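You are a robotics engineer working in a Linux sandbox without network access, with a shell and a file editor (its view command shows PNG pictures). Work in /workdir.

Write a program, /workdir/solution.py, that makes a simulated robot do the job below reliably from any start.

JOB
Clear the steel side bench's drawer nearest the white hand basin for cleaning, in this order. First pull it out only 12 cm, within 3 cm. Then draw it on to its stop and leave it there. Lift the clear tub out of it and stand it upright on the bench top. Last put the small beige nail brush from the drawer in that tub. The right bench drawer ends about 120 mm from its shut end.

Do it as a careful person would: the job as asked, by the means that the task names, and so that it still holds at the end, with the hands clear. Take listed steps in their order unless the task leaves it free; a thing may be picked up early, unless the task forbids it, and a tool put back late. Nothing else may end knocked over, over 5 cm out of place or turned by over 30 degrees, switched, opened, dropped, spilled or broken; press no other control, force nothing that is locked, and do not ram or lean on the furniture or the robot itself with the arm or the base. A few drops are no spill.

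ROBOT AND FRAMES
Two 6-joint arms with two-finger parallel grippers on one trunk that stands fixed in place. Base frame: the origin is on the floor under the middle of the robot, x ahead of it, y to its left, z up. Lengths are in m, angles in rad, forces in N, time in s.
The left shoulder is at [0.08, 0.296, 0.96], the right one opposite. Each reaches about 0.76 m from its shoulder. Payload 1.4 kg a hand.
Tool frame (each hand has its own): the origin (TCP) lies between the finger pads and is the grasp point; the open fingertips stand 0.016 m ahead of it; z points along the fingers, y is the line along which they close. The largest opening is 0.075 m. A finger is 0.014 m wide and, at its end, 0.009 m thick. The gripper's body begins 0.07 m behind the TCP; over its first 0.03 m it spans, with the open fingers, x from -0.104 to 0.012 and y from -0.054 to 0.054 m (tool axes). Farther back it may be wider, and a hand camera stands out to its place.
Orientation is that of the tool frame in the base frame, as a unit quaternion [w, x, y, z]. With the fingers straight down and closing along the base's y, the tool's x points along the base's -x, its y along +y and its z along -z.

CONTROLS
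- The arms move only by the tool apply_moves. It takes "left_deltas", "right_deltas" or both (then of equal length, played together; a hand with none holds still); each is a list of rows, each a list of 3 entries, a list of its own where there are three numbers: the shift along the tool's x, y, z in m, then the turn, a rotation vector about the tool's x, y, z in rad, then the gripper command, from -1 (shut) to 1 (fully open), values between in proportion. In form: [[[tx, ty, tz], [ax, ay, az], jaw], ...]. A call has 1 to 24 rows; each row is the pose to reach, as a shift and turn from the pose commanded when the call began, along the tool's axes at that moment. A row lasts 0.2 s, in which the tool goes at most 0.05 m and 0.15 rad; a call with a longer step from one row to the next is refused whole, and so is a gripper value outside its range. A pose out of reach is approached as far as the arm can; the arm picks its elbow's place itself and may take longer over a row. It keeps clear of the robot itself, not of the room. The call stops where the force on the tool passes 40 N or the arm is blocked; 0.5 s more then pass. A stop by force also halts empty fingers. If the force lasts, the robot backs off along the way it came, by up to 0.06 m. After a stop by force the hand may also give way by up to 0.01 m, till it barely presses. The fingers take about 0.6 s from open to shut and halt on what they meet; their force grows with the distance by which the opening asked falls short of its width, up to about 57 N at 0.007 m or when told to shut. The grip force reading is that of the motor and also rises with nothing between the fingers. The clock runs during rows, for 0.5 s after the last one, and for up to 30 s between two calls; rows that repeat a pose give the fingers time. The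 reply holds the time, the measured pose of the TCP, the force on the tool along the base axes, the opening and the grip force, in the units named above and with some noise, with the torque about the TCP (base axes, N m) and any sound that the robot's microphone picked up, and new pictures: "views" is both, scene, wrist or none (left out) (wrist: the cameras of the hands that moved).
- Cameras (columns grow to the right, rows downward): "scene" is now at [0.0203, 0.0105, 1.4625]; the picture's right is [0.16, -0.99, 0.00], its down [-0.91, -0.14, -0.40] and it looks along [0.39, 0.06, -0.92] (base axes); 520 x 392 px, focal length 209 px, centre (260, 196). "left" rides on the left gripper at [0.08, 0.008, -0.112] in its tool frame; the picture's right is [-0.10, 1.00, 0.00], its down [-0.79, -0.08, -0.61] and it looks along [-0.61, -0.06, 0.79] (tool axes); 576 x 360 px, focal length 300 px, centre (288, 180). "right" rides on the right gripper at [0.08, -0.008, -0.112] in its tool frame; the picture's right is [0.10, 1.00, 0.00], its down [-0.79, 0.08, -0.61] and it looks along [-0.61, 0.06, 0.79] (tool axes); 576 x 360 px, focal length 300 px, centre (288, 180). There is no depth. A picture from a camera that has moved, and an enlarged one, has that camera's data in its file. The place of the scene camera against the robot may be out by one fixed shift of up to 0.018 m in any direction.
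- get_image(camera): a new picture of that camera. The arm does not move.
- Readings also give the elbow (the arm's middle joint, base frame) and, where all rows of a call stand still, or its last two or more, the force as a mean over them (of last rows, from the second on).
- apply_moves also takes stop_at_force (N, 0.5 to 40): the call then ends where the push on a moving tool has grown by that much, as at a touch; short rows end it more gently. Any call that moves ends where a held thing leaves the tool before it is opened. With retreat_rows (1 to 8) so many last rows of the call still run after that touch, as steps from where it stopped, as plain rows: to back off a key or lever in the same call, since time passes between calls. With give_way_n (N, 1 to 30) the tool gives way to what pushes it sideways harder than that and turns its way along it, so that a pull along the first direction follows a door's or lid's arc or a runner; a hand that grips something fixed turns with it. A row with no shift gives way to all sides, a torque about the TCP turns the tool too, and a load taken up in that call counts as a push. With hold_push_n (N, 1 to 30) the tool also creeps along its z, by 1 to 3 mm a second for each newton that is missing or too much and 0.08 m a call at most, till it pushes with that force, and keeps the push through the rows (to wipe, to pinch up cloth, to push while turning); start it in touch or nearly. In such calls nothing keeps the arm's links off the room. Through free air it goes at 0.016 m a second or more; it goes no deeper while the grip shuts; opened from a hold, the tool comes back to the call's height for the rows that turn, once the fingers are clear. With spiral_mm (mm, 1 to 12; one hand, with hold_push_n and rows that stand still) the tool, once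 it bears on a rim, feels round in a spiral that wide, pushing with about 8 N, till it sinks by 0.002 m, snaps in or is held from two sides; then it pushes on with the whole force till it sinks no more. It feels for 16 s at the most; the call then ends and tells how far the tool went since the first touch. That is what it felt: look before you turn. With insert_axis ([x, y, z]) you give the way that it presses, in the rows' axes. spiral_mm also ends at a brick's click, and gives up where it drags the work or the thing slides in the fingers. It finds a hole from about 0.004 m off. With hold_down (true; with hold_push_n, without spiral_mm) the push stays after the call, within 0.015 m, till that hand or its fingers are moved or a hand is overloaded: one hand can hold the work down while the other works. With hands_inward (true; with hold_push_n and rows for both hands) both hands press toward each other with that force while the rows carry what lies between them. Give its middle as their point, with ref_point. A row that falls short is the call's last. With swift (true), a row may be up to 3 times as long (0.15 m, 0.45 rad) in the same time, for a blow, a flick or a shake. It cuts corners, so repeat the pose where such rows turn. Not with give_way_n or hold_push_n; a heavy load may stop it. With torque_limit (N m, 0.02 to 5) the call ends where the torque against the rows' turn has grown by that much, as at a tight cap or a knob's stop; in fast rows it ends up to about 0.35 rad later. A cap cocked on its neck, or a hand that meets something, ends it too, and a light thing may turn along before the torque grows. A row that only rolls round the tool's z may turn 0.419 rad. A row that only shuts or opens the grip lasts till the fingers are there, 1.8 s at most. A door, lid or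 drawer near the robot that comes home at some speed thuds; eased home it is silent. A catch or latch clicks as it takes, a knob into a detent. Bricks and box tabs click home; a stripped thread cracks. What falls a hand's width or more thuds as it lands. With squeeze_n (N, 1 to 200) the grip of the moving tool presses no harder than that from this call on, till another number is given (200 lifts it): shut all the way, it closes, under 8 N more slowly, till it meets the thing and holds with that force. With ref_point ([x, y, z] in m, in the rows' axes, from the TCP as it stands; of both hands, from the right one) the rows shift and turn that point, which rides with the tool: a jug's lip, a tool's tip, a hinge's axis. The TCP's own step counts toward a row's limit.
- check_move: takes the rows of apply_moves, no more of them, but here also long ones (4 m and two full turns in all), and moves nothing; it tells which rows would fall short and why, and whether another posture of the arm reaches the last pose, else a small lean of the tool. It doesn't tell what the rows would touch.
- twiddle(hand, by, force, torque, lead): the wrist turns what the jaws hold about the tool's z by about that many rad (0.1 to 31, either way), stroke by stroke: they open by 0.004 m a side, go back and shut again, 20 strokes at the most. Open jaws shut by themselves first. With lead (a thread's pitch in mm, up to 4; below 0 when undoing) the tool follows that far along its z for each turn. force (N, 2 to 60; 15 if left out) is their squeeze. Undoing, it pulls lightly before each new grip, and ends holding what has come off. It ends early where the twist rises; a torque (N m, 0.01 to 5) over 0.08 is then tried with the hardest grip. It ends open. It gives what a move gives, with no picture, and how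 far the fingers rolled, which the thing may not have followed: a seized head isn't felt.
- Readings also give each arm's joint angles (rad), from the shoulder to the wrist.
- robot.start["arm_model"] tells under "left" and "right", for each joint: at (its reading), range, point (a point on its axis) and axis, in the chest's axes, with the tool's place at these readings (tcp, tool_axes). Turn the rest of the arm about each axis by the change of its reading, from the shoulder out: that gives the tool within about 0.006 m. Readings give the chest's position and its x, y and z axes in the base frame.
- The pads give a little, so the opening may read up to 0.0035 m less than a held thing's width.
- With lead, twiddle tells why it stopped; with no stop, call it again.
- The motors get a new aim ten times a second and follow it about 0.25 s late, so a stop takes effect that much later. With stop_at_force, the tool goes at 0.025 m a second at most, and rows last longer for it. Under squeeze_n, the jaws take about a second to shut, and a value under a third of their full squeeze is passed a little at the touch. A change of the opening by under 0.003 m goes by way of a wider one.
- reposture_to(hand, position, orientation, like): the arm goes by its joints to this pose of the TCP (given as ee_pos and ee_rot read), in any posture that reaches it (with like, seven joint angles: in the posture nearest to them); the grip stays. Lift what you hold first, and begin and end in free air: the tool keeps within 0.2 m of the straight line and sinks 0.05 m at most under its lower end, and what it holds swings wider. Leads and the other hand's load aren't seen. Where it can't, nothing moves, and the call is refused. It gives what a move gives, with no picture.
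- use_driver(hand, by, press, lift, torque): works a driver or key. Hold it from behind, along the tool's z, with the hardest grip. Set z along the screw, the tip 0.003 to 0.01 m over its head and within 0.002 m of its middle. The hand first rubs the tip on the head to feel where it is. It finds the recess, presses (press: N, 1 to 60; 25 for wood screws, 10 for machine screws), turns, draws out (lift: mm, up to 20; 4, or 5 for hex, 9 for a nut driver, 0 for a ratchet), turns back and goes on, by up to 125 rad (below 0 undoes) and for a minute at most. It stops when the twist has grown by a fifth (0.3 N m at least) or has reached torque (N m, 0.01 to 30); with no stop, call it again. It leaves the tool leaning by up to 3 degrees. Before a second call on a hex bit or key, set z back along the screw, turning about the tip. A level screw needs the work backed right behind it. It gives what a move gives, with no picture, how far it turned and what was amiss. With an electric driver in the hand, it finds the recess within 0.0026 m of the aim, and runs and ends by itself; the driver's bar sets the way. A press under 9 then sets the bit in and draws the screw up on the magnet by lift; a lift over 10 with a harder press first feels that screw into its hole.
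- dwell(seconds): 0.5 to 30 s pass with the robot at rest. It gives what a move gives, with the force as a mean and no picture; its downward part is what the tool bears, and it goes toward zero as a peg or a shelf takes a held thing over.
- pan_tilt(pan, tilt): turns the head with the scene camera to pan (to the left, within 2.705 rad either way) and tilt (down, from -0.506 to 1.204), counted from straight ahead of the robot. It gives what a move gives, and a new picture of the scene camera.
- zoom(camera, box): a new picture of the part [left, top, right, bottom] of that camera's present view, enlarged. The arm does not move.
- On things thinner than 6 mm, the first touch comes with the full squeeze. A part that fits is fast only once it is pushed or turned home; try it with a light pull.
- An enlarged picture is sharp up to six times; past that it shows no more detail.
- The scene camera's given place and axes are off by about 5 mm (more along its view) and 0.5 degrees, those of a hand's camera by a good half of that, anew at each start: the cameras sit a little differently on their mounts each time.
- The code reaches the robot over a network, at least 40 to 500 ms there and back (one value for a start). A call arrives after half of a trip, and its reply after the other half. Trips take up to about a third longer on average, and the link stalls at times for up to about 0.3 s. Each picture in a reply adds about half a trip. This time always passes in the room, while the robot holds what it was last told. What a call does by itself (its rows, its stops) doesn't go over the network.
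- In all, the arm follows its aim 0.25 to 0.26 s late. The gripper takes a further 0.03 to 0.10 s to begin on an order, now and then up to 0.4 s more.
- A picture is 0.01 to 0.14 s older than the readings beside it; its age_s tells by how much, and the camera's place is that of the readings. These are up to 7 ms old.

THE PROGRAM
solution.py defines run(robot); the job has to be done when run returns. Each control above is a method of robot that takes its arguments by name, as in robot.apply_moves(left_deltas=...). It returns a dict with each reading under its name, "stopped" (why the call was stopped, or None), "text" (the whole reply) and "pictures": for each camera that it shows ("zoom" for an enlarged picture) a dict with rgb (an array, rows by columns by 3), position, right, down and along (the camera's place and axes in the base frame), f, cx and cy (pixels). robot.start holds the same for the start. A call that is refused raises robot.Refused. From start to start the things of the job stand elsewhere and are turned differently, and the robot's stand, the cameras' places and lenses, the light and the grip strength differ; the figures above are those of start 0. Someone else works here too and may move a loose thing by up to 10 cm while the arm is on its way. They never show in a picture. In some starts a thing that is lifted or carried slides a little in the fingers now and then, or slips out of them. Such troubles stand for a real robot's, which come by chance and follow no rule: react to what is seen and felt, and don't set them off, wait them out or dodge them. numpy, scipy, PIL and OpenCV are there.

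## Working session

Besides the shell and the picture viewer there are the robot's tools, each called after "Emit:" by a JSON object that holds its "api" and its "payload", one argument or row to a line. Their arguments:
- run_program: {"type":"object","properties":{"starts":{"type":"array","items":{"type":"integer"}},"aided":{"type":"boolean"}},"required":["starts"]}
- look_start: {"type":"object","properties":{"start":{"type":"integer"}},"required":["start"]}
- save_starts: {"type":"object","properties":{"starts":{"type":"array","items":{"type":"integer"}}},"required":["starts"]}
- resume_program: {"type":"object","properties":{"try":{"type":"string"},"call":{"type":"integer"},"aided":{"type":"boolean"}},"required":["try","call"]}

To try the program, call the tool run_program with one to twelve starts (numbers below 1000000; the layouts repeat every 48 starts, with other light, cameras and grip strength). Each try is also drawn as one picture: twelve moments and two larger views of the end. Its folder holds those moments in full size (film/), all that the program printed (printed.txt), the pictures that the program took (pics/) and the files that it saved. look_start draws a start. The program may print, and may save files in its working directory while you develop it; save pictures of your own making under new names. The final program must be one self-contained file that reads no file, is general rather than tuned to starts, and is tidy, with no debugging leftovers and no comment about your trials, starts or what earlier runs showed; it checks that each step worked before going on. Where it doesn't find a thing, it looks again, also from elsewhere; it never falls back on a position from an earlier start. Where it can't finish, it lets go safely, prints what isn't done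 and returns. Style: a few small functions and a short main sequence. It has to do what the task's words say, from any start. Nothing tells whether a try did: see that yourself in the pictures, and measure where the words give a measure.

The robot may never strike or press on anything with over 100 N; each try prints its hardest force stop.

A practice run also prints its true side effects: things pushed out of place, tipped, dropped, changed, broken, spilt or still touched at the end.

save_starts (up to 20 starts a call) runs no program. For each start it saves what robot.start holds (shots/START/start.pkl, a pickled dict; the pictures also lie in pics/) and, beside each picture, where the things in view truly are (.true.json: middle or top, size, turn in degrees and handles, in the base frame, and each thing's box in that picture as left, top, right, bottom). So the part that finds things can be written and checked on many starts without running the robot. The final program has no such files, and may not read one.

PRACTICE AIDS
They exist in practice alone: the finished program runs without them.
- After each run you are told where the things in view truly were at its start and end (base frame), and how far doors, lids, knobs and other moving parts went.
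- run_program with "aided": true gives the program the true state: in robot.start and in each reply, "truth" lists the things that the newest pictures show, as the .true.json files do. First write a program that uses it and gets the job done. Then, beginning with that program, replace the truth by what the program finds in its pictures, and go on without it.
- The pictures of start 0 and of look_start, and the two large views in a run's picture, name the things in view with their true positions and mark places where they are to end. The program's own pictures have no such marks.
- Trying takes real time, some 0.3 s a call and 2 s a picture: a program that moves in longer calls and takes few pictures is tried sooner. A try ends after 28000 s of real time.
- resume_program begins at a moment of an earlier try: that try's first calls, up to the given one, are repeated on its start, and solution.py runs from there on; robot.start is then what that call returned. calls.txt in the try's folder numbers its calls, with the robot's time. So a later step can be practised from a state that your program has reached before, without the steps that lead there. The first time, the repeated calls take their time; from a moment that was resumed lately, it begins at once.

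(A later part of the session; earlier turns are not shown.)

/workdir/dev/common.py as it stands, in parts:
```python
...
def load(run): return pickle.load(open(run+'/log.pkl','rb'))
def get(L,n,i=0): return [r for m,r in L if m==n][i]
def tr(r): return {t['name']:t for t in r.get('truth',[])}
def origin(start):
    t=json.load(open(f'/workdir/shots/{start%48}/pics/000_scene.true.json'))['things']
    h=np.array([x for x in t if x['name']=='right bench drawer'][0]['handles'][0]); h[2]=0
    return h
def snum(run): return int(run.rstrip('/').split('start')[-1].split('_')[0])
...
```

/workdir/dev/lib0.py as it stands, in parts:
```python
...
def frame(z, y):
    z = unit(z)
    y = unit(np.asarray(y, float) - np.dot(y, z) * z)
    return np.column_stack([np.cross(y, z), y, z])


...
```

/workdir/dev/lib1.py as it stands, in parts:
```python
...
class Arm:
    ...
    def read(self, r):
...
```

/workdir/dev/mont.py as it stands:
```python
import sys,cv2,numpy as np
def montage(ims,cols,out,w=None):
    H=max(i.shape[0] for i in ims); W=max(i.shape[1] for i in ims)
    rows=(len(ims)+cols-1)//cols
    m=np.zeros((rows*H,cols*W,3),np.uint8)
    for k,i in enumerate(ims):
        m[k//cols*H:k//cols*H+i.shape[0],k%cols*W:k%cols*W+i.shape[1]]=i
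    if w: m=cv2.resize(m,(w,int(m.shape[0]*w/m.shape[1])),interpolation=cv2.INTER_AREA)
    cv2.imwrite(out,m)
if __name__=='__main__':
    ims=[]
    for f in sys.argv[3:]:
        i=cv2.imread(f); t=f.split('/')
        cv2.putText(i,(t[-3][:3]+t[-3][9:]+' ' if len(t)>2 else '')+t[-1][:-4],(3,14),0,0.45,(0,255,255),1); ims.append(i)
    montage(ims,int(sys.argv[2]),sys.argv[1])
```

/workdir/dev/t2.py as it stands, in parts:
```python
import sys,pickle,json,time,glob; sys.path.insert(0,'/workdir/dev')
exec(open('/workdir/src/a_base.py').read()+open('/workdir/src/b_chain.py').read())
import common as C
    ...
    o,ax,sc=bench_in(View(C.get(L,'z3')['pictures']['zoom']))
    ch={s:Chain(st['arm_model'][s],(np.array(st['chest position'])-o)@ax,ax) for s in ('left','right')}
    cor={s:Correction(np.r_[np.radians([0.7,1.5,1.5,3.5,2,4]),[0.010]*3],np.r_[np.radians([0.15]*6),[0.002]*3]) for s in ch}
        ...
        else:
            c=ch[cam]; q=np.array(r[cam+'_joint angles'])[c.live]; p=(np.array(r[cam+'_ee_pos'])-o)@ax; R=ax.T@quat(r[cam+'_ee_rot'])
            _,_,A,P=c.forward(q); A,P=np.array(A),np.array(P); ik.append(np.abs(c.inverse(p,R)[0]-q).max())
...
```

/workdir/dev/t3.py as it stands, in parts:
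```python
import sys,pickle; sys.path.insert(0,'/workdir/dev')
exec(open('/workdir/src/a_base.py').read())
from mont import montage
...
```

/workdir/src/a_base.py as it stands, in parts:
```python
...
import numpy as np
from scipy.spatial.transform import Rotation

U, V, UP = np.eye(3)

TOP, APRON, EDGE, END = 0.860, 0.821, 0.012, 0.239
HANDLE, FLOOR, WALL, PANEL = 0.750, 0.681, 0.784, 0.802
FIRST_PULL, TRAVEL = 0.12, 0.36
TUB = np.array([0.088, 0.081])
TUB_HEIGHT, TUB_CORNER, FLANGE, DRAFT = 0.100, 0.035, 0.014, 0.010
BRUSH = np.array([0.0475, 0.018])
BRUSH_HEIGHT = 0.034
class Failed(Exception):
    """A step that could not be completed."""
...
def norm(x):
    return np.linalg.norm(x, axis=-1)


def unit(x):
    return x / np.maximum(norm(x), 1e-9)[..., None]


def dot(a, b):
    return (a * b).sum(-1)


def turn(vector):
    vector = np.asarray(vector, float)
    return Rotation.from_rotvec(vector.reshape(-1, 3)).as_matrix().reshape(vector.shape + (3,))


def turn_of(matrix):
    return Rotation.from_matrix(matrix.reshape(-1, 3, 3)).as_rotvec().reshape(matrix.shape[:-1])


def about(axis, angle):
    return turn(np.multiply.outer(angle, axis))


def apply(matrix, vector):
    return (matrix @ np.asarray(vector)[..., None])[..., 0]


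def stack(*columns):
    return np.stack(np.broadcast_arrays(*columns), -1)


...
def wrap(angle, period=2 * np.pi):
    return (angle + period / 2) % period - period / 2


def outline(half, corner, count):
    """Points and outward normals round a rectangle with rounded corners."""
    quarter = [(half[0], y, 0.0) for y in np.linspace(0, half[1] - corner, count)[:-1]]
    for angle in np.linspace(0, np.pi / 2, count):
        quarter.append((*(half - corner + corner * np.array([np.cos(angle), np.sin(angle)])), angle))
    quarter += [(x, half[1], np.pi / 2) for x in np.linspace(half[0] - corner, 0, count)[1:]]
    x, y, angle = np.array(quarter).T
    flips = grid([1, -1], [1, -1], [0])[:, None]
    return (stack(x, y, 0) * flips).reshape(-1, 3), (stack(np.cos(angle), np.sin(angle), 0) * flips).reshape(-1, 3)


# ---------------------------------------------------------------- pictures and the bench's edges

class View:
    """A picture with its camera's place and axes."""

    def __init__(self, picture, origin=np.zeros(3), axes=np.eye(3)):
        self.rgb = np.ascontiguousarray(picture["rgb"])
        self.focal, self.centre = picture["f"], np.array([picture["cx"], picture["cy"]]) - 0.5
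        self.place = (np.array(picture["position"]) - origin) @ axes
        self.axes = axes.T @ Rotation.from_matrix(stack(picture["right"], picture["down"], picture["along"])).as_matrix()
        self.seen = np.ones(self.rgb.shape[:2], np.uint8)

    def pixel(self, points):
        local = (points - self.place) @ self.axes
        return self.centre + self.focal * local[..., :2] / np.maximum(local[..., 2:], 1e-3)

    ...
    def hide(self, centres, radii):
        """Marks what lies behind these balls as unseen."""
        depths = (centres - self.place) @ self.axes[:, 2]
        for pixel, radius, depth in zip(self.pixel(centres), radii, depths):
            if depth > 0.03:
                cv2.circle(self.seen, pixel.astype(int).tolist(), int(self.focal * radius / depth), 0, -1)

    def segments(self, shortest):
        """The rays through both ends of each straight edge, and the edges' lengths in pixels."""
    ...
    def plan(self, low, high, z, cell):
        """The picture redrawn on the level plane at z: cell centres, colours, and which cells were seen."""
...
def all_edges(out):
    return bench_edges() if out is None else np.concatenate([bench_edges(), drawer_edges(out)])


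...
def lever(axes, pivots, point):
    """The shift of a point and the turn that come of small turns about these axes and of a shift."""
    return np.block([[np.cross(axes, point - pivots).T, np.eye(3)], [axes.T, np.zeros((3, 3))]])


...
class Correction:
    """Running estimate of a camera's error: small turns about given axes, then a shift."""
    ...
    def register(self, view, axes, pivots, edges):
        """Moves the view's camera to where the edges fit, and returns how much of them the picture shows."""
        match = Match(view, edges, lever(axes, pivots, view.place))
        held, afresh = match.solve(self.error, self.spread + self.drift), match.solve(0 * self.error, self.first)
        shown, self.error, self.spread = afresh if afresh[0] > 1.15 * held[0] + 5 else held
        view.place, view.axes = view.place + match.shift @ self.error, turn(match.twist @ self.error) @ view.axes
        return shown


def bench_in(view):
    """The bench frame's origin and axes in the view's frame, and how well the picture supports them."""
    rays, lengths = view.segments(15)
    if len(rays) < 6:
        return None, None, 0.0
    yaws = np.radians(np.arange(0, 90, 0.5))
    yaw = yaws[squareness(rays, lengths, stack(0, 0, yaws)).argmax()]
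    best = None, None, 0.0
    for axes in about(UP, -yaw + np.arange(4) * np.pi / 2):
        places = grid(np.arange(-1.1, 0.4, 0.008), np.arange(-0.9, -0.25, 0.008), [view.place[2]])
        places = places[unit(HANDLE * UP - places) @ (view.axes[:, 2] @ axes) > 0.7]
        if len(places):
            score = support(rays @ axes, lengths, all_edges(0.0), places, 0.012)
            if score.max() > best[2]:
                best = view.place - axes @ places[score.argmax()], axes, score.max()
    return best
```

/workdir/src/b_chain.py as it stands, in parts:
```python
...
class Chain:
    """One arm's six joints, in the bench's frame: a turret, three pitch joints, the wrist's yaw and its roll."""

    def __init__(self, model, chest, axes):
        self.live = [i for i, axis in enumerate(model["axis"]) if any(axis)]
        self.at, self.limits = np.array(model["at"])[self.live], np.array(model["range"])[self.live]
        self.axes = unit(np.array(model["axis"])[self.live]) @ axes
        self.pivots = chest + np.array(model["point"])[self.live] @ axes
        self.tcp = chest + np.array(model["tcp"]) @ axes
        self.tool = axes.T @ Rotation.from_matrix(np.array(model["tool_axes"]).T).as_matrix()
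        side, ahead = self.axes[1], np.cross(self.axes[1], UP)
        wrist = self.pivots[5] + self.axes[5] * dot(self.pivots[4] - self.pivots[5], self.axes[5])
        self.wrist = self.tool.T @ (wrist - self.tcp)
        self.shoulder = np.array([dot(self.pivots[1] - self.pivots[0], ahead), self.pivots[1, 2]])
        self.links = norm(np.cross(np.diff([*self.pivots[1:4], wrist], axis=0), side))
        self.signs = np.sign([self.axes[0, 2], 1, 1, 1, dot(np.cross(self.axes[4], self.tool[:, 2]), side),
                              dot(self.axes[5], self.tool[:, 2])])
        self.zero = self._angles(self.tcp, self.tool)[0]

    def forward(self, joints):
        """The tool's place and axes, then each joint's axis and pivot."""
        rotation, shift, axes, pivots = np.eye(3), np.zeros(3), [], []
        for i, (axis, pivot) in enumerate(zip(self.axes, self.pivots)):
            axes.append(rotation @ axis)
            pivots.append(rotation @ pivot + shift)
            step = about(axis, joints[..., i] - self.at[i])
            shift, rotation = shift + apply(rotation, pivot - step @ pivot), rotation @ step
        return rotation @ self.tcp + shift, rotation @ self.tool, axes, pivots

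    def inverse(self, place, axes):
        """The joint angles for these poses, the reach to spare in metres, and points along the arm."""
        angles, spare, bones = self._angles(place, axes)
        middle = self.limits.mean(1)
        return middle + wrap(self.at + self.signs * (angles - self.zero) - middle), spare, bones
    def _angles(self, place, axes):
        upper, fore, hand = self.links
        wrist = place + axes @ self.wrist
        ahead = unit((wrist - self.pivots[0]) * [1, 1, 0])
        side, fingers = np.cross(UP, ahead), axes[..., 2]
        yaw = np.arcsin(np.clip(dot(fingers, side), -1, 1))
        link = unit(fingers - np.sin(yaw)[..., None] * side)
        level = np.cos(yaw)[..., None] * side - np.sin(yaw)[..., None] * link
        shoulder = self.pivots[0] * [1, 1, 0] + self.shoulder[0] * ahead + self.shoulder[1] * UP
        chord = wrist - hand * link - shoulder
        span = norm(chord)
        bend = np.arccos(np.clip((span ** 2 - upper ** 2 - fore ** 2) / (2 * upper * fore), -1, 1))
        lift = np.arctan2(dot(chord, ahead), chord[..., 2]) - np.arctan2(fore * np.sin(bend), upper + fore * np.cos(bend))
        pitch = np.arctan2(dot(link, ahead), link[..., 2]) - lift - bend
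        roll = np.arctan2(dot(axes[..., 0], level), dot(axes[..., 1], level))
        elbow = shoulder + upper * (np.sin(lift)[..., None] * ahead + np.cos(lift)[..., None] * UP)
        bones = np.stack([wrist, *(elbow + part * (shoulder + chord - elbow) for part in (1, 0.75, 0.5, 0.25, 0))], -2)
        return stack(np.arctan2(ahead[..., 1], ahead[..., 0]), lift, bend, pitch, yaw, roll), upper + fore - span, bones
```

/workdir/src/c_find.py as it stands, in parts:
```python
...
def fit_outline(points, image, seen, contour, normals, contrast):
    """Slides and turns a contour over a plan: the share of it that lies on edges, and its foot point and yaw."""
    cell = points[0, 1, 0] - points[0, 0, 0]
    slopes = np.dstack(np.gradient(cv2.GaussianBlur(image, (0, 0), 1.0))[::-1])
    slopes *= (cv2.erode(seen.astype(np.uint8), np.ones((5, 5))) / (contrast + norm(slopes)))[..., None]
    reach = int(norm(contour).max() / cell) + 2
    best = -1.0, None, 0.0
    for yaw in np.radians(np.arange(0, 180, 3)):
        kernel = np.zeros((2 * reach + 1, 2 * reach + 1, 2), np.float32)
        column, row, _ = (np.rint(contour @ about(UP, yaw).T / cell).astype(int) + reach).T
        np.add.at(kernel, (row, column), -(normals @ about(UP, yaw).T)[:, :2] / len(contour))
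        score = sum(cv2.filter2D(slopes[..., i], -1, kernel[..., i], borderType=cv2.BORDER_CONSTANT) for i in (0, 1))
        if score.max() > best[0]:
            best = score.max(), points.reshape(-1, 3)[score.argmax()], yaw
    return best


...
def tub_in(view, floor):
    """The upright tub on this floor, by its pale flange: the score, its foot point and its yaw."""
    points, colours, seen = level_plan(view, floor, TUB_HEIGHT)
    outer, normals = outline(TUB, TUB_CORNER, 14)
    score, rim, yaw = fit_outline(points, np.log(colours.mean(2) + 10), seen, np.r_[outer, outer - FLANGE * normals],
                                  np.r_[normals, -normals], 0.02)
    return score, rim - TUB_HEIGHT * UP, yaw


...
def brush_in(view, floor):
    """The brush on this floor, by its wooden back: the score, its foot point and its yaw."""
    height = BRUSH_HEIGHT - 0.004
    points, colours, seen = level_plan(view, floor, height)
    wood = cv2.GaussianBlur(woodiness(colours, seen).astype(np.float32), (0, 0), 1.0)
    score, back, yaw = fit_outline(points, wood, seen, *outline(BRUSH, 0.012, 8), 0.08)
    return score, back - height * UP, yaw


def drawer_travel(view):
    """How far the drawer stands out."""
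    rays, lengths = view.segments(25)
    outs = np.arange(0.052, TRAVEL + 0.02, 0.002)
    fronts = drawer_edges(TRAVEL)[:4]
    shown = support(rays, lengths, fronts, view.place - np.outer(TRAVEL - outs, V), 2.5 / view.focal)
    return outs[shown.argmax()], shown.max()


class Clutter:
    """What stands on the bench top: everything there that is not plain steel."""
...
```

```bash
cd /workdir; python3 - <<'E'
import re
a=open('src/a_base.py').read()
a=a.replace('''def outline(half, corner, count):''','''class Pose:
    """A place and axes, or a batch of them."""

    def __init__(self, place=(0, 0, 0), axes=np.eye(3)):
        self.place, self.axes = np.asarray(place, float), axes

    def __matmul__(self, other):
        return Pose(self.place + apply(self.axes, other.place), self.axes @ other.axes)

    def __add__(self, shift):
        return Pose(self.place + shift, self.axes)

    def __getitem__(self, index):
        return Pose(self.place[index], self.axes[index])

    def inverse(self):
        axes = self.axes.swapaxes(-1, -2)
        return Pose(-apply(axes, self.place), axes)

    def back(self, distance):
        return self + -distance * self.axes[..., 2]

    def points(self, local):
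        return self.place[..., None, :] + local @ self.axes.swapaxes(-1, -2)

    def offset(self, other):
        """The shift and the turn that lead to the other pose."""
        return other.place - self.place, turn_of(other.axes @ self.axes.swapaxes(-1, -2))

    def moved(self, shift, twist):
        return Pose(self.place + shift, turn(twist) @ self.axes)

    def line(self, other, parts):
        """Poses at these fractions of the straight way to the other pose."""
        shift, twist = np.broadcast_arrays(*self.offset(other))
        return self.moved(np.multiply.outer(parts, shift), np.multiply.outer(parts, twist))


def outline(half, corner, count):''')
a=a.replace('''    def __init__(self, picture, origin=np.zeros(3), axes=np.eye(3)):''','''    def __init__(self, picture, frame=Pose()):''')
a=a.replace('''        self.place = (np.array(picture["position"]) - origin) @ axes
        self.axes = axes.T @ Rotation.from_matrix(stack(picture["right"], picture["down"], picture["along"])).as_matrix()
''','''        axes = Rotation.from_matrix(stack(picture["right"], picture["down"], picture["along"])).as_matrix()
        self.place, self.axes = (np.array(picture["position"]) - frame.place) @ frame.axes, frame.axes.T @ axes
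''')
a=a.replace('''        shown, self.error, self.spread = afresh if afresh[0] > 1.15 * held[0] + 5 else held
''','''        shown, error, spread = afresh if afresh[0] > 1.15 * held[0] + 5 else held
        if shown > 25:
            self.error, self.spread = error, spread
''')
a=a.replace('''    """The bench frame's origin and axes in the view's frame, and how well the picture supports them."""''','''    """How well the picture shows the bench with its drawer shut, and the bench's frame in the view's frame."""''')
a=a.replace("        return None, None, 0.0\n","        return 0.0, Pose()\n").replace("    best = None, None, 0.0\n","    best = 0.0, Pose()\n")
a=a.replace('''            if score.max() > best[2]:
                best = view.place - axes @ places[score.argmax()], axes, score.max()''','''            if score.max() > best[0]:
                best = score.max(), Pose(view.place - axes @ places[score.argmax()], axes)''')
a=a.replace("from scipy.spatial.transform import Rotation\n\nU, V, UP = np.eye(3)\n","from scipy.spatial.transform import Rotation\n\nU, V, UP = np.eye(3)\nRANDOM = np.random.default_rng(0)\n")
open('src/a_base.py','w').write(a)

b=open('src/b_chain.py').read()
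b=b.replace('''    def __init__(self, model, chest, axes):
''','''    def __init__(self, model, chest):
''')
b=b.replace('''        self.axes = unit(np.array(model["axis"])[self.live]) @ axes
        self.pivots = chest + np.array(model["point"])[self.live] @ axes
        self.tcp = chest + np.array(model["tcp"]) @ axes
        self.tool = axes.T @ Rotation.from_matrix(np.array(model["tool_axes"]).T).as_matrix()
''','''        self.axes = apply(chest.axes, unit(np.array(model["axis"])[self.live]))
        self.pivots = chest.points(np.array(model["point"])[self.live])
        self.tool = chest @ Pose(model["tcp"], Rotation.from_matrix(np.array(model["tool_axes"]).T).as_matrix())
''')
b=b.replace("        side, ahead = self.axes[1], np.cross(self.axes[1], UP)\n","        side, ahead, fingers = self.axes[1], np.cross(self.axes[1], UP), self.tool.axes[:, 2]\n")
b=b.replace("self.wrist = self.tool.T @ (wrist - self.tcp)","self.wrist = (wrist - self.tool.place) @ self.tool.axes")
b=b.replace('''        self.signs = np.sign([self.axes[0, 2], 1, 1, 1, dot(np.cross(self.axes[4], self.tool[:, 2]), side),
                              dot(self.axes[5], self.tool[:, 2])])
        self.zero = self._angles(self.tcp, self.tool)[0]
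''','''        self.signs = np.sign([self.axes[0, 2], 1, 1, 1, np.cross(self.axes[4], fingers) @ side, self.axes[5] @ fingers])
        self.zero = self._angles(self.tool.place, self.tool.axes)[0]
''')
b=b.replace('''        """The tool's place and axes, then each joint's axis and pivot."""
        rotation, shift, axes, pivots = np.eye(3), np.zeros(3), [], []
        for i, (axis, pivot) in enumerate(zip(self.axes, self.pivots)):
            axes.append(rotation @ axis)
            pivots.append(rotation @ pivot + shift)
            step = about(axis, joints[..., i] - self.at[i])
            shift, rotation = shift + apply(rotation, pivot - step @ pivot), rotation @ step
        return rotation @ self.tcp + shift, rotation @ self.tool, axes, pivots

    def inverse(self, place, axes):
        """The joint angles for these poses, the reach to spare in metres, and points along the arm."""
        angles, spare, bones = self._angles(place, axes)
''','''        """The tool's pose, and each joint's axis and pivot."""
        link, axes, pivots = Pose(), [], []
        for i, (axis, pivot) in enumerate(zip(self.axes, self.pivots)):
            axes.append(link.axes @ axis)
            pivots.append(link.place + link.axes @ pivot)
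            step = about(axis, joints[..., i] - self.at[i])
            link = link @ Pose(pivot - step @ pivot, step)
        return link @ self.tool, np.stack(np.broadcast_arrays(*axes)), np.stack(np.broadcast_arrays(*pivots))

    def inverse(self, pose):
        """The joint angles for a pose, the reach to spare in metres, and points along the arm."""
        angles, spare, bones = self._angles(pose.place, pose.axes)
''')
b=b.replace('''        wrist = place + axes @ self.wrist
        ahead = unit((wrist - self.pivots[0]) * [1, 1, 0])
''','''        wrist = place + axes @ self.wrist
        ahead = unit((wrist - self.pivots[0]) * [1, 1, 0])
''')
open('src/b_chain.py','w').write(b)

c=open('src/c_find.py').read()
c=c.replace('''the share of it that lies on edges, and its foot point and yaw."""''','''the share of it that lies on edges, and its pose there."""''')
c=c.replace("    best = -1.0, None, 0.0\n","    best = -1.0, Pose()\n")
c=c.replace("best = score.max(), points.reshape(-1, 3)[score.argmax()], yaw","best = score.max(), Pose(points.reshape(-1, 3)[score.argmax()], about(UP, yaw))")
c=c.replace('''the score, its foot point and its yaw."""''','''the score and the pose of its foot."""''')
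c=c.replace('''    score, rim, yaw = fit_outline(points, np.log(colours.mean(2) + 10), seen, np.r_[outer, outer - FLANGE * normals],
                                  np.r_[normals, -normals], 0.02)
    return score, rim - TUB_HEIGHT * UP, yaw''','''    score, rim = fit_outline(points, np.log(colours.mean(2) + 10), seen, np.r_[outer, outer - FLANGE * normals],
                             np.r_[normals, -normals], 0.02)
    return score, rim + -TUB_HEIGHT * UP''')
c=c.replace('''    score, back, yaw = fit_outline(points, wood, seen, *outline(BRUSH, 0.012, 8), 0.08)
    return score, back - height * UP, yaw''','''    score, back = fit_outline(points, wood, seen, *outline(BRUSH, 0.012, 8), 0.08)
    return score, back + -height * UP''')
c=c.replace('''def drawer_travel(view):
    """How far the drawer stands out."""
    rays, lengths = view.segments(25)
    outs = np.arange(0.052, TRAVEL + 0.02, 0.002)
''','''def drawer_in(view):
    """How well the picture shows the front of the drawer standing out, and how far it does."""
    rays, lengths = view.segments(25)
    outs = np.arange(0.052, TRAVEL + 0.02, 0.002)
''').replace("    return outs[shown.argmax()], shown.max()","    return shown.max(), outs[shown.argmax()]")
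open('src/c_find.py','w').write(c)
E
cat > src/d_arm.py <<'E'


# ---------------------------------------------------------------- what must not touch

def hand_balls(opening):
    """Balls that fill a hand, as rows of centre and radius in the tool's frame."""
    finger = [(0, 0.011, 0.006), (-0.002, -0.003, 0.007), (-0.002, -0.02, 0.009), (-0.018, -0.010, 0.007),
              (-0.036, -0.024, 0.009), (-0.004, -0.04, 0.011), (-0.03, -0.045, 0.012), (-0.058, -0.038, 0.011),
              (-0.083, -0.053, 0.012), (-0.002, -0.066, 0.013), (-0.045, -0.068, 0.013), (-0.088, -0.07, 0.013)]
    balls = [(x, side * (opening / 2 + radius), z, radius) for x, z, radius in finger for side in (-1, 1)]
    balls += [(x, y, -0.075, 0.014) for x in (-0.09, -0.002) for y in (-0.028, 0, 0.028)]
    balls += [(-0.044, 0, -0.1, 0.034), (-0.044, 0, -0.135, 0.034), (0.04, 0, -0.1, 0.014), (0.08, 0, -0.114, 0.022)]
    return np.array(balls)


def box_gap(points, low, high):
    beyond = [np.maximum(low[i] - points[..., i], points[..., i] - high[i]) for i in range(3)]
    outside = np.sqrt(sum(np.maximum(part, 0) ** 2 for part in beyond))
    return outside + np.minimum(np.maximum(np.maximum(beyond[0], beyond[1]), beyond[2]), 0)


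def beyond_flange(local):
    """How far points in the tub's frame lie outside its outline, seen from above."""
    corner = np.abs(local[..., :2]) - TUB + TUB_CORNER
    return norm(np.maximum(corner, 0)) + np.minimum(corner.max(-1), 0) - TUB_CORNER


def tub_gap(points, tub):
    local = tub.inverse().points(points)
    outside, above = beyond_flange(local), local[..., 2] - TUB_HEIGHT
    wall = np.hypot(outside + FLANGE - DRAFT * np.minimum(above, 0) / TUB_HEIGHT, np.maximum(above, 0))
    return np.minimum(wall, np.hypot(np.maximum(np.abs(outside + FLANGE / 2) - FLANGE / 2, 0), above))


class Room:
    """What is known of the surroundings: the drawer's travel, the things on the bench top, the tub's pose."""

    def __init__(self, bench):
        self.bench, self.out, self.clutter, self.tub = bench, 0.0, None, None

    def gap(self, points, out=None, tub=None):
        """The distance from each point to the nearest obstacle, with the drawer or the tub elsewhere if given."""
        face, tub = 0.037 - (self.out if out is None else out), tub or self.tub
        boxes = [((-2, EDGE, APRON), (END, 1, TOP if self.clutter else TOP + 0.12)), ((-2, 0.037, 0), (END, 1, TOP)),
                 ((-0.2, face, 0.663), (0.2, face + 0.012, PANEL)), ((-0.185, face, 0.663), (0.185, 1, FLOOR - 0.012)),
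                 ((-0.186, face, 0.663), (-0.177, 1, WALL)), ((0.177, face, 0.663), (0.186, 1, WALL)),
                 ((-0.47, -0.006, 0.74), (-0.34, 1, 0.76)), ((END + 0.2, -2, 0), (2, 2, 2))]
        gaps = [box_gap(points, *box) for box in boxes]
        gaps.append(box_gap(self.bench.points(points), (-0.3, -0.4, 0), (0.16, 0.4, 0.89)))
        if out is None:
            gaps.append(box_gap(points, (-0.065, face - 0.043, HANDLE - 0.006), (0.065, face, HANDLE + 0.006)))
        if self.clutter:
            gaps.append(self.clutter.gap(points))
        if tub:
            gaps.append(tub_gap(points, tub) + 0.006)
        return np.min(gaps, 0)


def shortfall(value, wish):
    """A cost: none where the value meets the wish, 3 where it is zero, and steeply more below."""
    lack = np.maximum(0, 1 - value / wish)
    return lack ** 2 + 10 * np.maximum(0, lack - 0.8)


def search(cost, ranges, count=2000):
    """The least cost for parameters within these ranges, and those parameters."""
    low, high = np.array(ranges, float).T
    tried = RANDOM.uniform(low, high, (count, len(low)))
    for spread in (0.15, 0.1, 0.06, 0.035, 0.02, 0.01):
        best = tried[np.argsort(cost(*tried.T))[:25]]
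        near = np.repeat(best, count // 100, 0)
        tried = np.r_[best, np.clip(near + RANDOM.normal(size=near.shape) * spread * (high - low), low, high)]
    costs = cost(*tried.T)
    return costs.min(), tried[costs.argmin()]


# ---------------------------------------------------------------- the robot

class Arm:
    """One arm, moved by true poses in the bench's frame."""

    REST = np.array([-0.5, -0.5, 2.1, 0.5, np.pi / 2, 0])
    RADII = np.array([0.05, 0.05, 0.04, 0.04, 0.04, 0.05])

    def __init__(self, robot, side, room):
        self.robot, self.side, self.room, self.base = robot, side, room, room.bench.inverse()
        self.chain = Chain(robot.start["arm_model"][side], self.base @ Pose(robot.start["chest position"]))
        self.correction = Correction([0.7, 1.5, 1.5, 3.5, 2, 4], 0.012)
        self._read(robot.start)
        self.aim, self.opening, self.load = self.reading, 0.075, np.zeros((0, 4))

    @property
    def pose(self):
        return self.reading.moved(*self._error(self.reading))

    def balls(self, pose, balls):
        """The centres and radii of these balls on the tool and of those that fill the arm."""
        centres = np.concatenate([pose.points(balls[:, :3]), self.chain.inverse(pose)[2]], -2)
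        return centres, np.r_[balls[:, 3], self.RADII]

    def cost(self, pose, balls, wish=0.02, **changes):
        """How far each pose falls short of being well within reach and clear of the room."""
        joints, spare, _ = self.chain.inverse(pose + -self.correction.error[6:])
        joints = joints - self.correction.error[:6]
        play = np.minimum(joints - self.chain.limits[:, 0], self.chain.limits[:, 1] - joints).min(-1)
        centres, radii = self.balls(pose, balls)
        clearance = (self.room.gap(centres.astype(np.float32), **changes) - radii).min(-1)
        return shortfall(clearance, wish) + shortfall(spare, 0.025) + shortfall(play, 0.2)

    def look(self):
        """A picture from the hand, matched to the bench; this also corrects the arm's pose."""
        view = View(self.robot.get_image(camera=self.side)["pictures"][self.side], self.room.bench)
        balls = np.r_[hand_balls(self.width)[:-2], self.load]
        view.hide(self.reading.points(balls[:, :3]), 1.3 * balls[:, 3])
        self.correction.register(view, *self.chain.forward(self.joints)[1:], all_edges(self.room.out))
        return view

    def move(self, target, step=0.012, within=None):
        """Goes straight to a pose and, if a tolerance is given, makes up for the joints' trailing."""
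        for _ in range(4 if within else 1):
            shift, twist = self.reading.offset(self._reading_at(target))
            count = 1 + int(max(norm(shift) / step, norm(twist) / (4 * step)))
            self._play(self.aim.line(self.aim.moved(shift, twist), np.linspace(0, 1, count + 1)[1:]))
            if within and norm(self.aim.place - self.reading.place) > 0.03:
                raise Failed("the hand met something on its way")
            if within and norm(self.pose.place - target.place) < within:
                break

    def travel(self, target):
        """Goes to a pose by the joints, on a bow that keeps clear of the room."""
        first, last = self.chain.inverse(self.aim)[0], self.chain.inverse(self._reading_at(target))[0]
        balls = np.r_[hand_balls(max(self.width, self.opening)), self.load]

        def path(bow, count):
            parts = np.linspace(0, 1, count + 1)[1:].reshape((-1,) + (1,) * bow.ndim)
            return first + parts * (last - first) + np.sin(np.pi * parts) * bow

        def cost(*bow):
            poses = self.chain.forward(path(stack(*bow), 14) + self.correction.error[:6])[0] + self.correction.error[6:]
            return self.cost(poses[:-1], balls, 0.05).sum(0) + norm(stack(*bow))

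        bow = search(cost, [(-0.7, 0.7)] * 6, 400)[1]
        fine = self.chain.forward(path(bow, 100))[0]
        shifts, twists = fine[:-1].offset(fine[1:])
        count = 2 + int(100 * max(norm(shifts).max() / 0.035, norm(twists).max() / 0.11))
        self._play(self.chain.forward(path(bow, count))[0])

    def rest(self):
        self.travel(self.chain.forward(self.REST)[0])

    def grip(self, opening):
        """Sets the fingers and returns the width that they reach."""
        self.opening = opening
        self._play(self.aim.line(self.aim, np.zeros(5)))
        return self.width

    def _error(self, reading):
        _, axes, pivots = self.chain.forward(self.chain.inverse(reading)[0])
        return np.split(lever(axes, pivots, reading.place) @ self.correction.error, 2)

    def _reading_at(self, target):
        reading = target
        for _ in range(3):
            reading = target.moved(*np.negative(self._error(reading)))
        return reading

    def _read(self, reply):
        axes = Rotation.from_quat(np.roll(reply[self.side + "_ee_rot"], -1)).as_matrix()
        self.reading = self.base @ Pose(reply[self.side + "_ee_pos"], axes)
        self.joints = np.array(reply[self.side + "_joint angles"])[self.chain.live]
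        self.width = reply[self.side + "_width"]

    def _play(self, poses):
        jaw = float(np.clip(self.opening / 0.0375 - 1, -1, 1))
        for first in range(0, len(poses.place), 24):
            part = poses[first:first + 24]
            steps = self.aim.inverse() @ part
            rows = [[shift, twist, jaw] for shift, twist in zip(steps.place.tolist(), turn_of(steps.axes).tolist())]
            reply = self.robot.apply_moves(**{self.side + "_deltas": rows})
            self._read(reply)
            self.aim = self.reading if reply["stopped"] else part[-1]
            if reply["stopped"]:
                raise Failed(f"the {self.side} arm was stopped ({reply['stopped']})")


class Head:
    """The scene camera, turned to the drawer and left there."""

    def __init__(self, robot):
        self.robot, self.picture = robot, robot.start["pictures"]["scene"]
        self.correction = Correction([0.6] * 3, 0.012)

    def find_bench(self):
        """The bench's frame in the base frame."""
        for pan in (None, 0.0, 0.5, -0.5, 1.0, -1.0):
            if pan is not None:
                self._turn(pan, 0.8)
            shown, bench = bench_in(View(self.picture))
            if shown > 40:
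                x, y, z = bench.place + HANDLE * UP - self.picture["position"]
                self._turn(np.arctan2(y, x), min(np.arctan2(-z, np.hypot(x, y)), 1.2))
                picture = self._enlarged(bench, HANDLE * UP, 0.36)
                shown, bench = bench_in(View(picture))
                view = View(picture, bench)
                if shown > 80 and self._register(view, 0.0) > 60:
                    bench = bench @ Pose(-self.correction.error[3:] * [1, 1, 0])
                    self.correction.error[3:5] = 0
                    return bench
        raise Failed("the bench and its drawer were not found")

    def look(self, room, arms, point, radius):
        """An enlarged picture round a point, matched to the bench, with the arms marked as hiding what lies behind."""
        view = View(self._enlarged(room.bench, point, radius), room.bench)
        self._register(view, room.out)
        for arm in arms:
            centres, radii = arm.balls(arm.pose, np.r_[hand_balls(arm.width), arm.load])
            view.hide(centres, radii + 0.008)
        return view

    def _turn(self, pan, tilt):
        self.picture = self.robot.pan_tilt(pan=float(pan), tilt=float(tilt))["pictures"]["scene"]

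    def _register(self, view, out):
        return self.correction.register(view, np.eye(3), np.tile(view.place, (3, 1)), all_edges(out))

    def _enlarged(self, bench, point, radius):
        wide = View(self.picture, bench)
        size = np.array(wide.rgb.shape[1::-1])
        half = size / 2 * min(1, 2 * wide.focal * radius / norm(point - wide.place) / size[0])
        centre = np.clip(wide.pixel(point), half, size - half)
        box = np.r_[centre - half, centre + half].astype(int).tolist()
        return self.robot.zoom(camera="scene", box=box)["pictures"]["zoom"]
E
cat > src/e_plan.py <<'E'


# ---------------------------------------------------------------- choosing the grasps

DOWNWARD = np.diag([-1.0, 1.0, -1.0])
HANDLE_OPENING, TUB_OPENING, BRUSH_OPENING = 0.045, 0.055, 0.066


def pointing(yaw, tilt, lean=0.0):
    """Tool axes with the fingers down, tilted toward the heading yaw and leant across it."""
    return about(UP, yaw) @ about(U, lean) @ about(V, -tilt) @ DOWNWARD


def hover(grasp):
    return grasp.back(0.08) + 0.04 * UP


def way_cost(arm, first, last, count, balls, wish=0.02, **changes):
    return arm.cost(first.line(last, np.linspace(0, 1, count)), balls, wish, **changes).max(0)


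def best_of(arms, cost, ranges, what, count=2000):
    """The arm and the parameters that cost least."""
    found = [(*search(lambda *values: cost(arm, *values), ranges, count), arm) for arm in arms]
    least, values, arm = min(found, key=lambda entry: entry[0])
    if least > 12:
        raise Failed(f"there is no safe way to {what}")
    return arm, values


def plan_pull(arms, first, last):
    """The arm, and its grasp on the shut drawer's handle, for a pull between two travels."""
    def grasp(side, pitch, yaw, along):
        axes = about(U, np.pi / 2 - pitch) @ about(V, yaw) @ about(UP, np.pi * (side > 0)) @ DOWNWARD
        return Pose(stack(along, 0, HANDLE), axes).back(0.002)

    def cost(arm, side, pitch, yaw, along):
        held, balls = grasp(side, pitch, yaw, along), hand_balls(HANDLE_OPENING)[2:]
        start, end = held + -first * V, held + -(last + 0.015) * V
        return (way_cost(arm, start.back(0.1), start, 3, balls, out=first) + arm.cost(start.back(0.1), balls, out=first)
                + way_cost(arm, end, end.back(0.035), 2, balls, out=last)
                + (pitch - 0.44) ** 2 + yaw ** 2 + 10 * np.abs(along) + 0.5 * (arm.side == "left"))

    arm, values = best_of(arms, cost, [(-1, 1), (0.2, 0.8), (-0.7, 0.7), (-0.022, 0.022)], "pull the drawer", 800)
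    return arm, grasp(*values)


def tub_way(tub, goal):
    """The tub's poses on its way: just off the floor, out from under the bench top, up, and over its goal."""
    rim = tub.points(outline(TUB, TUB_CORNER, 4)[0])
    inward = max(0.0, rim[:, 1].max() - EDGE + 0.02) * (tub.place[2] < WALL)
    free = tub + (0.014 * UP - inward * V)
    return [tub + 0.014 * UP, free, free + (TOP + 0.03 - free.place[2]) * UP, goal + 0.03 * UP]


def plan_tub(arms, room, tub):
    """The arm, its grasp on a wall in the tub's frame, and the tub's goal on the bench top."""
    def grasp(wall, tilt, along):
        quarter, side = np.floor(wall) % 4, np.where(wall < 4, 1, -1)
        across = np.where(quarter % 2, TUB[0], TUB[1]) - FLANGE / 2
        place = stack(along - 0.023 + 0.055 * tilt, side * across, TUB_HEIGHT - 0.025)
        return Pose(axes=about(UP, quarter * np.pi / 2)) @ Pose(place, pointing(0.0, tilt))

    def goal(u, v, yaw):
        return Pose(stack(u, v, TOP), about(UP, yaw) @ tub.axes)

    def cost(arm, wall, tilt, along, u, v, yaw):
        held, end = grasp(wall, tilt, along), goal(u, v, yaw)
        _, free, high, over = tub_way(tub, end)
        rims = high.line(over, np.linspace(0.4, 1, 4)).points(outline(TUB, TUB_CORNER, 3)[0]) * [1, 1, 0]
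        nearest = np.min([norm((end.place - other.chain.pivots[0])[..., :2]) for other in arms], 0)
        opened, shut = hand_balls(TUB_OPENING), hand_balls(FLANGE)
        return (way_cost(arm, hover(tub @ held), tub @ held, 3, opened, tub=tub)
                + way_cost(arm, free @ held, high @ held, 2, shut) + way_cost(arm, high @ held, over @ held, 5, shut)
                + way_cost(arm, end @ held, hover(end @ held), 2, opened, tub=end)
                + shortfall(room.clutter.gap(rims).min((0, -1)), 0.035) + shortfall(rims[-1, ..., 1].min(-1) + 0.005, 0.04)
                + 4 * nearest + 0.3 * tilt ** 2 + 5 * np.abs(along) + 0.1 * np.abs(yaw) - 2)

    ranges = [(0, 7.999), (-0.2, 1.1), (-0.025, 0.025), (-0.25, 0.03), (0.08, 0.25), (-2.5, 2.5)]
    arm, values = best_of(arms, cost, ranges, "move the tub", 4000)
    return arm, grasp(*values[:3]), goal(*values[3:])


def brush_balls(held):
    """Balls that fill the brush, in the frame of the tool that holds it so."""
    centres = held.inverse().points(stack(np.linspace(-0.032, 0.032, 5), 0, BRUSH_HEIGHT / 2))
    return np.c_[centres, np.full(5, 0.019)]


def plan_brush(arms, room, brush):
    """The arm, and its grasp across the brush in the brush's frame."""
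    def grasp(side, tilt, lean, along):
        height = 0.022 + 0.02 * np.abs(lean)
        return Pose(stack(along, 0, height), pointing(np.pi * (side > 0), tilt, lean))

    def cost(arm, side, tilt, lean, along):
        held = brush @ grasp(side, tilt, lean, along)
        far = norm((room.tub.place - arm.chain.pivots[0])[:2])
        return (way_cost(arm, hover(held), held, 4, hand_balls(BRUSH_OPENING), 0.016)
                + 0.5 * tilt ** 2 + 3 * lean ** 2 + 10 * np.abs(along) + 15 * max(0, far - 0.6))

    arm, values = best_of(arms, cost, [(-1, 1), (-0.6, 0.9), (-0.6, 0.6), (-0.025, 0.025)], "take the brush")
    return arm, grasp(*values)


def plan_release(arm, tub):
    """The pose, in the tub's frame, that holds the brush lowest over the tub's floor."""
    balls = np.r_[hand_balls(2 * BRUSH[1] + 0.014), arm.load]

    def pose(yaw, tilt, lean, x, y, z):
        axes = pointing(yaw, tilt, lean)
        return Pose(stack(x, y, z) - axes @ arm.load[:, :3].mean(0), axes)

    def cost(arm, *values):
        local = pose(*values)
        brush = local.points(arm.load[:, :3])
        return (way_cost(arm, tub @ local, tub @ local + 0.08 * UP, 4, balls, tub=tub)
                + shortfall(-beyond_flange(brush).max(-1) - FLANGE - 0.015, 0.02)
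                + shortfall(brush[..., 2].min(-1) - 0.019, 0.008) + 25 * (values[5] - 0.03) + 0.3 * values[2] ** 2)

    ranges = [(-np.pi, np.pi), (-0.3, 1.5), (-0.6, 0.6), (-0.04, 0.04), (-0.04, 0.04), (0.025, 0.13)]
    return pose(*best_of([arm], cost, ranges, "put the brush in the tub", 3000)[1])
E
cat > dev/src.py <<'E'
import os; os.environ['OPENBLAS_NUM_THREADS']='1'
import sys,pickle,json,time,glob; sys.path.insert(0,'/workdir/dev')
exec(''.join(open(f).read() for f in sorted(glob.glob('/workdir/src/[a-f]_*.py'))))
import common as C
from mont import montage
class Fake:
    def __init__(s,start): s.start=start
def true_pose(T,name,O):
    t=T[name]; p=(np.array(t['centre'])-O)@C.BR; p[2]=t['foot_top_z'][0]
    return Pose(p,about(UP,np.radians(t['yaw']+45)))
def yaw_of(p): return np.degrees(np.arctan2(p.axes[1,0],p.axes[0,0]))
def perr(f,t): return '%.2f(%.0f,%.0f,%.0f)'%(f[0],*(1000*(f[1].place[:2]-t.place[:2])),wrap(yaw_of(f[1])-yaw_of(t),180))
E
cat > dev/t5.py <<'E'
exec(open('/workdir/dev/src.py').read())
_best=best_of
def best_of(arms,cost,ranges,what,count=2000):
    t=time.time()
    found=[(*search(lambda *v:cost(arm,*v),ranges,count),arm) for arm in arms]
    least,values,arm=min(found,key=lambda e:e[0])
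    print('   ',what[:9],arm.side[0],np.round([f[0] for f in found],1),np.round(values,2),'%.1fs'%(time.time()-t))
    return arm,values
for run in sorted(glob.glob('runs/007*')):
    if len(sys.argv)>1 and str(C.snum(run)) not in sys.argv[1:]: continue
    L=C.load(run); O=C.origin(C.snum(run)); bench=Pose(O,C.BR); print(run)
    room=Room(bench); robot=Fake(C.get(L,'start')); arms=[Arm(robot,s,room) for s in ('left','right')]
    plan_pull(arms,0,0.12); plan_pull(arms,0.12,0.36)
    room.out=0.36
    T=C.tr(C.get(L,'head2')); tub=true_pose(T,'clear tub',O); brush=true_pose(T,'nail brush',O)
    v=View(C.get(L,'zb')['pictures']['zoom'],bench); Correction([0.6]*3,0.012).register(v,np.eye(3),np.tile(v.place,(3,1)),all_edges(0.36))
    room.clutter=Clutter(v)
    arm,held,goal=plan_tub(arms,room,tub); room.tub=goal
    arm,held=plan_brush(arms,room,brush); arm.load=brush_balls(held)
    plan_release(arm,goal)
E
python3 dev/t5.py 14 44 26
```

```text
runs/007_start14
    pull the  r [0.7 0. ] [-0.4   0.45 -0.    0.  ] 0.7s
    pull the  r [24.6  0. ] [-0.54  0.51  0.14  0.  ] 0.7s
    move the  l [ 1.3 18.8] [ 1.21  0.93 -0.02 -0.06  0.11  1.78] 11.1s
    take the  l [0.7 2.7] [ 0.97 -0.02  0.16 -0.01] 1.5s
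    put the b l [0.8] [ 1.36  0.8  -0.38  0.02 -0.01  0.05] 1.4s
runs/007_start26
    pull the  r [0.5 0. ] [0.48 0.38 0.04 0.  ] 0.7s
    pull the  r [0.9 0. ] [-0.57  0.51  0.04  0.  ] 0.7s
    move the  l [  1.3 121.1] [ 7.99  0.91 -0.02 -0.01  0.12  0.08] 9.6s
    take the  l [0.9 4. ] [-0.62 -0.04  0.06  0.  ] 1.7s
    put the b l [1.6] [-0.59  1.09 -0.19 -0.02 -0.02  0.09] 1.5s
runs/007_start44
    pull the  r [115.4   0.2] [ 0.37  0.34 -0.19 -0.01] 0.7s
    pull the  r [203.6   0. ] [-0.04  0.43 -0.02 -0.  ] 0.7s
    move the  r [375.6  56.2] [ 2.72  1.1  -0.02 -0.13  0.08  1.37] 9.1s
    take the  r [14.4  2.4] [ 0.39 -0.22  0.06 -0.  ] 1.7s
    put the b r [2.] [ 2.62  1.36 -0.05  0.04 -0.01  0.11] 1.6s
```

```bash
cd /workdir; cat > src/f_steps.py <<'E'


# ---------------------------------------------------------------- the job

class Worker:
    """The robot at the bench, with what it knows of the room."""

    FLOORS = {FLOOR: np.array([0, -0.14, 0.74]), TOP: np.array([-0.1, 0.2, 0.88])}

    def __init__(self, robot):
        self.robot, self.head = robot, Head(robot)
        self.room = Room(self.head.find_bench())
        self.arms = [Arm(robot, side, self.room) for side in ("left", "right")]

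    def overview(self, floor):
        return self.head.look(self.room, self.arms, self.FLOORS[floor], 0.36 if floor < WALL else 0.5)

    def rest(self):
        for arm in self.arms:
            if norm(arm.joints - arm.REST) > 0.3:
                arm.rest()

    def find(self, finder, floors):
        """The pose of a thing on one of these floors, seen by the head or else from a hand."""
        for floor in floors:
            score, pose = finder(self.overview(floor), floor)
            if score > 0.42:
                return pose
        raise Failed("a thing was not found")

    def find_again(self, finder, old, arm, symmetry):
        """The thing's pose from the hand that has come near it, or else from the head, and how far it has moved."""
        floor = old.place[2]
        score, new = max(finder(arm.look(), floor), finder(self.overview(floor), floor), key=lambda found: found[0])
        if score < 0.3:
            raise Failed("a thing was lost from sight")
        shift, twist = old.offset(new)
        yaw = wrap(twist[2], symmetry)
        return old.moved(shift, yaw * UP), norm(shift) + 0.06 * abs(yaw)


def pull_drawer(worker, goal):
    room = worker.room
    arm, grasp = plan_pull(worker.arms, room.out, goal)
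    handle = grasp + -room.out * V
    arm.opening = HANDLE_OPENING
    if norm(arm.pose.place - handle.place) > 0.12:
        arm.travel(handle.back(0.1))
    for distance in (0.1, 0.05):
        arm.move(handle.back(distance))
        arm.look()
    arm.move(handle, within=0.003)
    if not 0.005 < arm.grip(0) < 0.017:
        raise Failed("the fingers missed the handle")
    start = arm.pose
    arm.move(start + (room.out - goal) * V, 0.01)
    while goal == TRAVEL:
        before = arm.pose
        arm.move(before + -0.007 * V)
        if (before.place - arm.pose.place) @ V < 0.003:
            break
    room.out += (start.place - arm.pose.place) @ V
    arm.grip(HANDLE_OPENING)
    arm.move(arm.pose.back(0.035))
    worker.robot.dwell(seconds=2)
    shown, out = drawer_in(worker.overview(FLOOR))
    if shown > 25 and abs(out - room.out) < 0.04:
        room.out = out


def approach(worker, finder, thing, symmetry, plan):
    """Brings a hand over a thing, following it if it is moved meanwhile."""
    for _ in range(4):
        arm, grasp, *more = plan(thing)
        arm.travel(hover(thing @ grasp))
        arm.move(hover(thing @ grasp))
        thing, moved = worker.find_again(finder, thing, arm, symmetry)
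        if moved < 0.02:
            return arm, thing, grasp, *more
    raise Failed("a thing did not stay in its place")


def move_tub(worker):
    room = worker.room
    worker.rest()
    room.clutter = Clutter(worker.overview(TOP))
    tub = worker.find(tub_in, [FLOOR])
    for arm in worker.arms:
        arm.opening = TUB_OPENING
    arm, tub, grasp, goal = approach(worker, tub_in, tub, np.pi / 2, lambda tub: plan_tub(worker.arms, room, tub))
    arm.move(hover(tub @ grasp), within=0.004)
    arm.move(tub @ grasp, within=0.004)
    if not 0.001 < arm.grip(0) < 0.025:
        raise Failed("the fingers missed the tub")
    grasp = tub.inverse() @ arm.pose
    for pose in tub_way(tub, goal):
        arm.move(pose @ grasp, 0.015, within=0.006)
        arm.look()
    arm.move((goal + -0.003 * UP) @ grasp, 0.008)
    arm.grip(TUB_OPENING)
    room.tub = goal
    arm.move(hover(arm.pose))


def move_brush(worker):
    room = worker.room
    worker.rest()
    room.tub = worker.find(tub_in, [TOP])
    brush = worker.find(brush_in, [FLOOR])
    for arm in worker.arms:
        arm.opening = BRUSH_OPENING
    arm, brush, grasp = approach(worker, brush_in, brush, np.pi, lambda brush: plan_brush(worker.arms, room, brush))
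    arm.move(hover(brush @ grasp), within=0.004)
    arm.move(brush @ grasp, within=0.003)
    if not 0.025 < arm.grip(0) < 0.045:
        raise Failed("the fingers missed the brush")
    arm.load = brush_balls(grasp)
    arm.move(hover(arm.pose))
    release = plan_release(arm, room.tub)
    arm.travel(room.tub @ release + 0.08 * UP)
    arm.move(room.tub @ release + 0.08 * UP)
    room.tub, moved = worker.find_again(tub_in, room.tub, arm, np.pi / 2)
    arm.move(room.tub @ release + 0.08 * UP, within=0.004)
    arm.move(room.tub @ release, within=0.004)
    arm.grip(2 * BRUSH[1] + 0.014)
    arm.load = arm.load[:0]
    arm.move(arm.pose + 0.09 * UP)
    worker.rest()
    worker.find(tub_in, [TOP])
    worker.find(brush_in, [TOP])


def run(robot):
    try:
        worker = Worker(robot)
        worker.arms[0].rest()
        pull_drawer(worker, FIRST_PULL)
        pull_drawer(worker, TRAVEL)
        move_tub(worker)
        move_brush(worker)
    except Failed as reason:
        print("Not done:", reason)
E
cat > dev/debug.py <<'E'


# ================================================================ debug add-on
import pickle, time, traceback, sys
np.set_printoptions(precision=3, suppress=True, linewidth=170)
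LOG, TRUTH, STATE = [], {}, {}
BR = np.column_stack([unit(np.array([1., -1, 0])), unit(np.array([1., 1, 0])), UP])
def note(*a): print('%5.0f' % STATE.get('t', 0), *a, file=open('detail.txt', 'a'))
def yaw_of(p): return np.degrees(np.arctan2(p.axes[1, 0], p.axes[0, 0]))
def true_pose(name):
    t = TRUTH.get(name)
    if t is None or 'O' not in STATE: return None
    p = (np.array(t['centre']) - STATE['O']) @ BR; p[2] = t['foot_top_z'][0]
    return Pose(p, about(UP, np.radians(t['yaw'] + 45)))
def caller():
    f = sys._getframe(2); names = []
    while f:
        if f.f_code.co_name not in ('call', 'wrapped', 'run', '_run', '<lambda>', '_play', '<module>') and f.f_code.co_filename == caller.__code__.co_filename: names.append(f.f_code.co_name)
        f = f.f_back
    return '.'.join(names[::-1])
class Spy:
    def __init__(s, robot): s.robot, s.start, s.Refused, s.n = robot, robot.start, robot.Refused, 0; s.take('start', robot.start)
    def take(s, name, r):
        STATE['t'] = r.get('t', STATE.get('t', 0))
        for t in r.get('truth', []) or []:
            TRUTH[t['name']] = t
            if t['name'] == 'right bench drawer' and 'O' not in STATE:
                STATE['O'] = (np.array(t['handles'][0]) + t['now'] * BR[:, 1]) * [1, 1, 0]
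        LOG.append((name, r))
    def __getattr__(s, name):
        def call(**kw):
            r = getattr(s.robot, name)(**kw); s.n += 1; who = caller(); s.take(who, r)
            if name == 'apply_moves':
                side = [k for k in kw if k.endswith('deltas')][0][:-7]
                STATE['last'] = '#%d %s %s rows %d f %s w %.4f g %.0f %s' % (s.n, who, side[0], len(kw[side + '_deltas']), np.round(np.array(r[side + '_wrist_force']) @ BR).astype(int), r[side + '_width'], r[side + '_gripper_force'], r['stopped'] or '')
                if r['stopped'] or 'ound' in r['text']: note(r['text'][:600])
            return r
        return call
def after(owner, name, fn):
    old = getattr(owner, name) if owner else globals()[name]
    def wrapped(*a, **k):
        r = old(*a, **k); fn(r, *a); return r
    setattr(owner, name, wrapped) if owner else globals().__setitem__(name, wrapped)
def show_find(name):
    def fn(r, view, floor, *a):
        t = true_pose(name)
        e = '' if t is None else 'err %s %.0f tilt %s' % (np.round(1000 * (r[1].place - t.place)), wrap(yaw_of(r[1]) - yaw_of(t), 180), TRUTH[name].get('tilt'))
        note('  find', name, 'head' if view.place[2] > 1.4 else 'hand', floor, '%.2f' % r[0], r[1].place, '%.0f' % yaw_of(r[1]), e)
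    return fn
after(None, 'tub_in', show_find('clear tub')); after(None, 'brush_in', show_find('nail brush'))
after(None, 'drawer_in', lambda r, *a: note('  drawer', np.round(r, 3), TRUTH.get('right bench drawer', {}).get('now')))
def show_reg(r, c, view, *a):
    note('  reg %.0f' % r, np.round(np.degrees(c.error[:-3]), 1), np.round(1000 * c.error[-3:]))
    LOG[-1][1]['view'] = (view.place, view.axes, view)
after(Correction, 'register', show_reg)
def show_bench(r, *a):
    STATE['bench'] = r
    if 'O' in STATE: note('  bench err', np.round(1000 * (r.place - STATE['O']) @ BR), np.round(yaw_of(r) + 45, 2), 'base', (-STATE['O'] @ BR)[:2])
after(Head, 'find_bench', show_bench)
after(Arm, '_play', lambda r, a, *k: note(STATE['last'], 'at', a.pose.place, 'lag', np.round(1000 * (a.aim.place - a.reading.place)).astype(int)))
_search = search
def search(cost, ranges, count=2000):
    t = time.time(); r = _search(cost, ranges, count); note('  search', caller().split('.')[-3:], '%.1f' % r[0], np.round(r[1], 2), '%.1fs' % (time.time() - t)); return r
_Failed = Failed.__init__
def _failed(s, *a): _Failed(s, *a); note('FAILED', *a); print('failed at %.0f:' % STATE['t'], *a)
Failed.__init__ = _failed
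_run = run
def run(robot):
    try:
        _run(Spy(robot))
    except Exception:
        print(traceback.format_exc()[-700:])
    for n, r in LOG:
        if 'view' in r: r['view'] = r['view'][:2] + (r['view'][2].seen,)
    b = STATE.get('bench', Pose())
    pickle.dump(LOG + [('bench', {'bench': (b.place, b.axes)})], open('log.pkl', 'wb'))
E
cat > dev/build.sh <<'E'
#!/bin/bash
cd /workdir
if [ "$1" = final ]; then cat src/[a-f]_*.py > solution.py; else cat src/[a-f]_*.py dev/debug.py > solution.py; fi
python3 -m py_compile solution.py && wc -l solution.py
E
chmod +x dev/build.sh; dev/build.sh
```

```text
1043 solution.py
```

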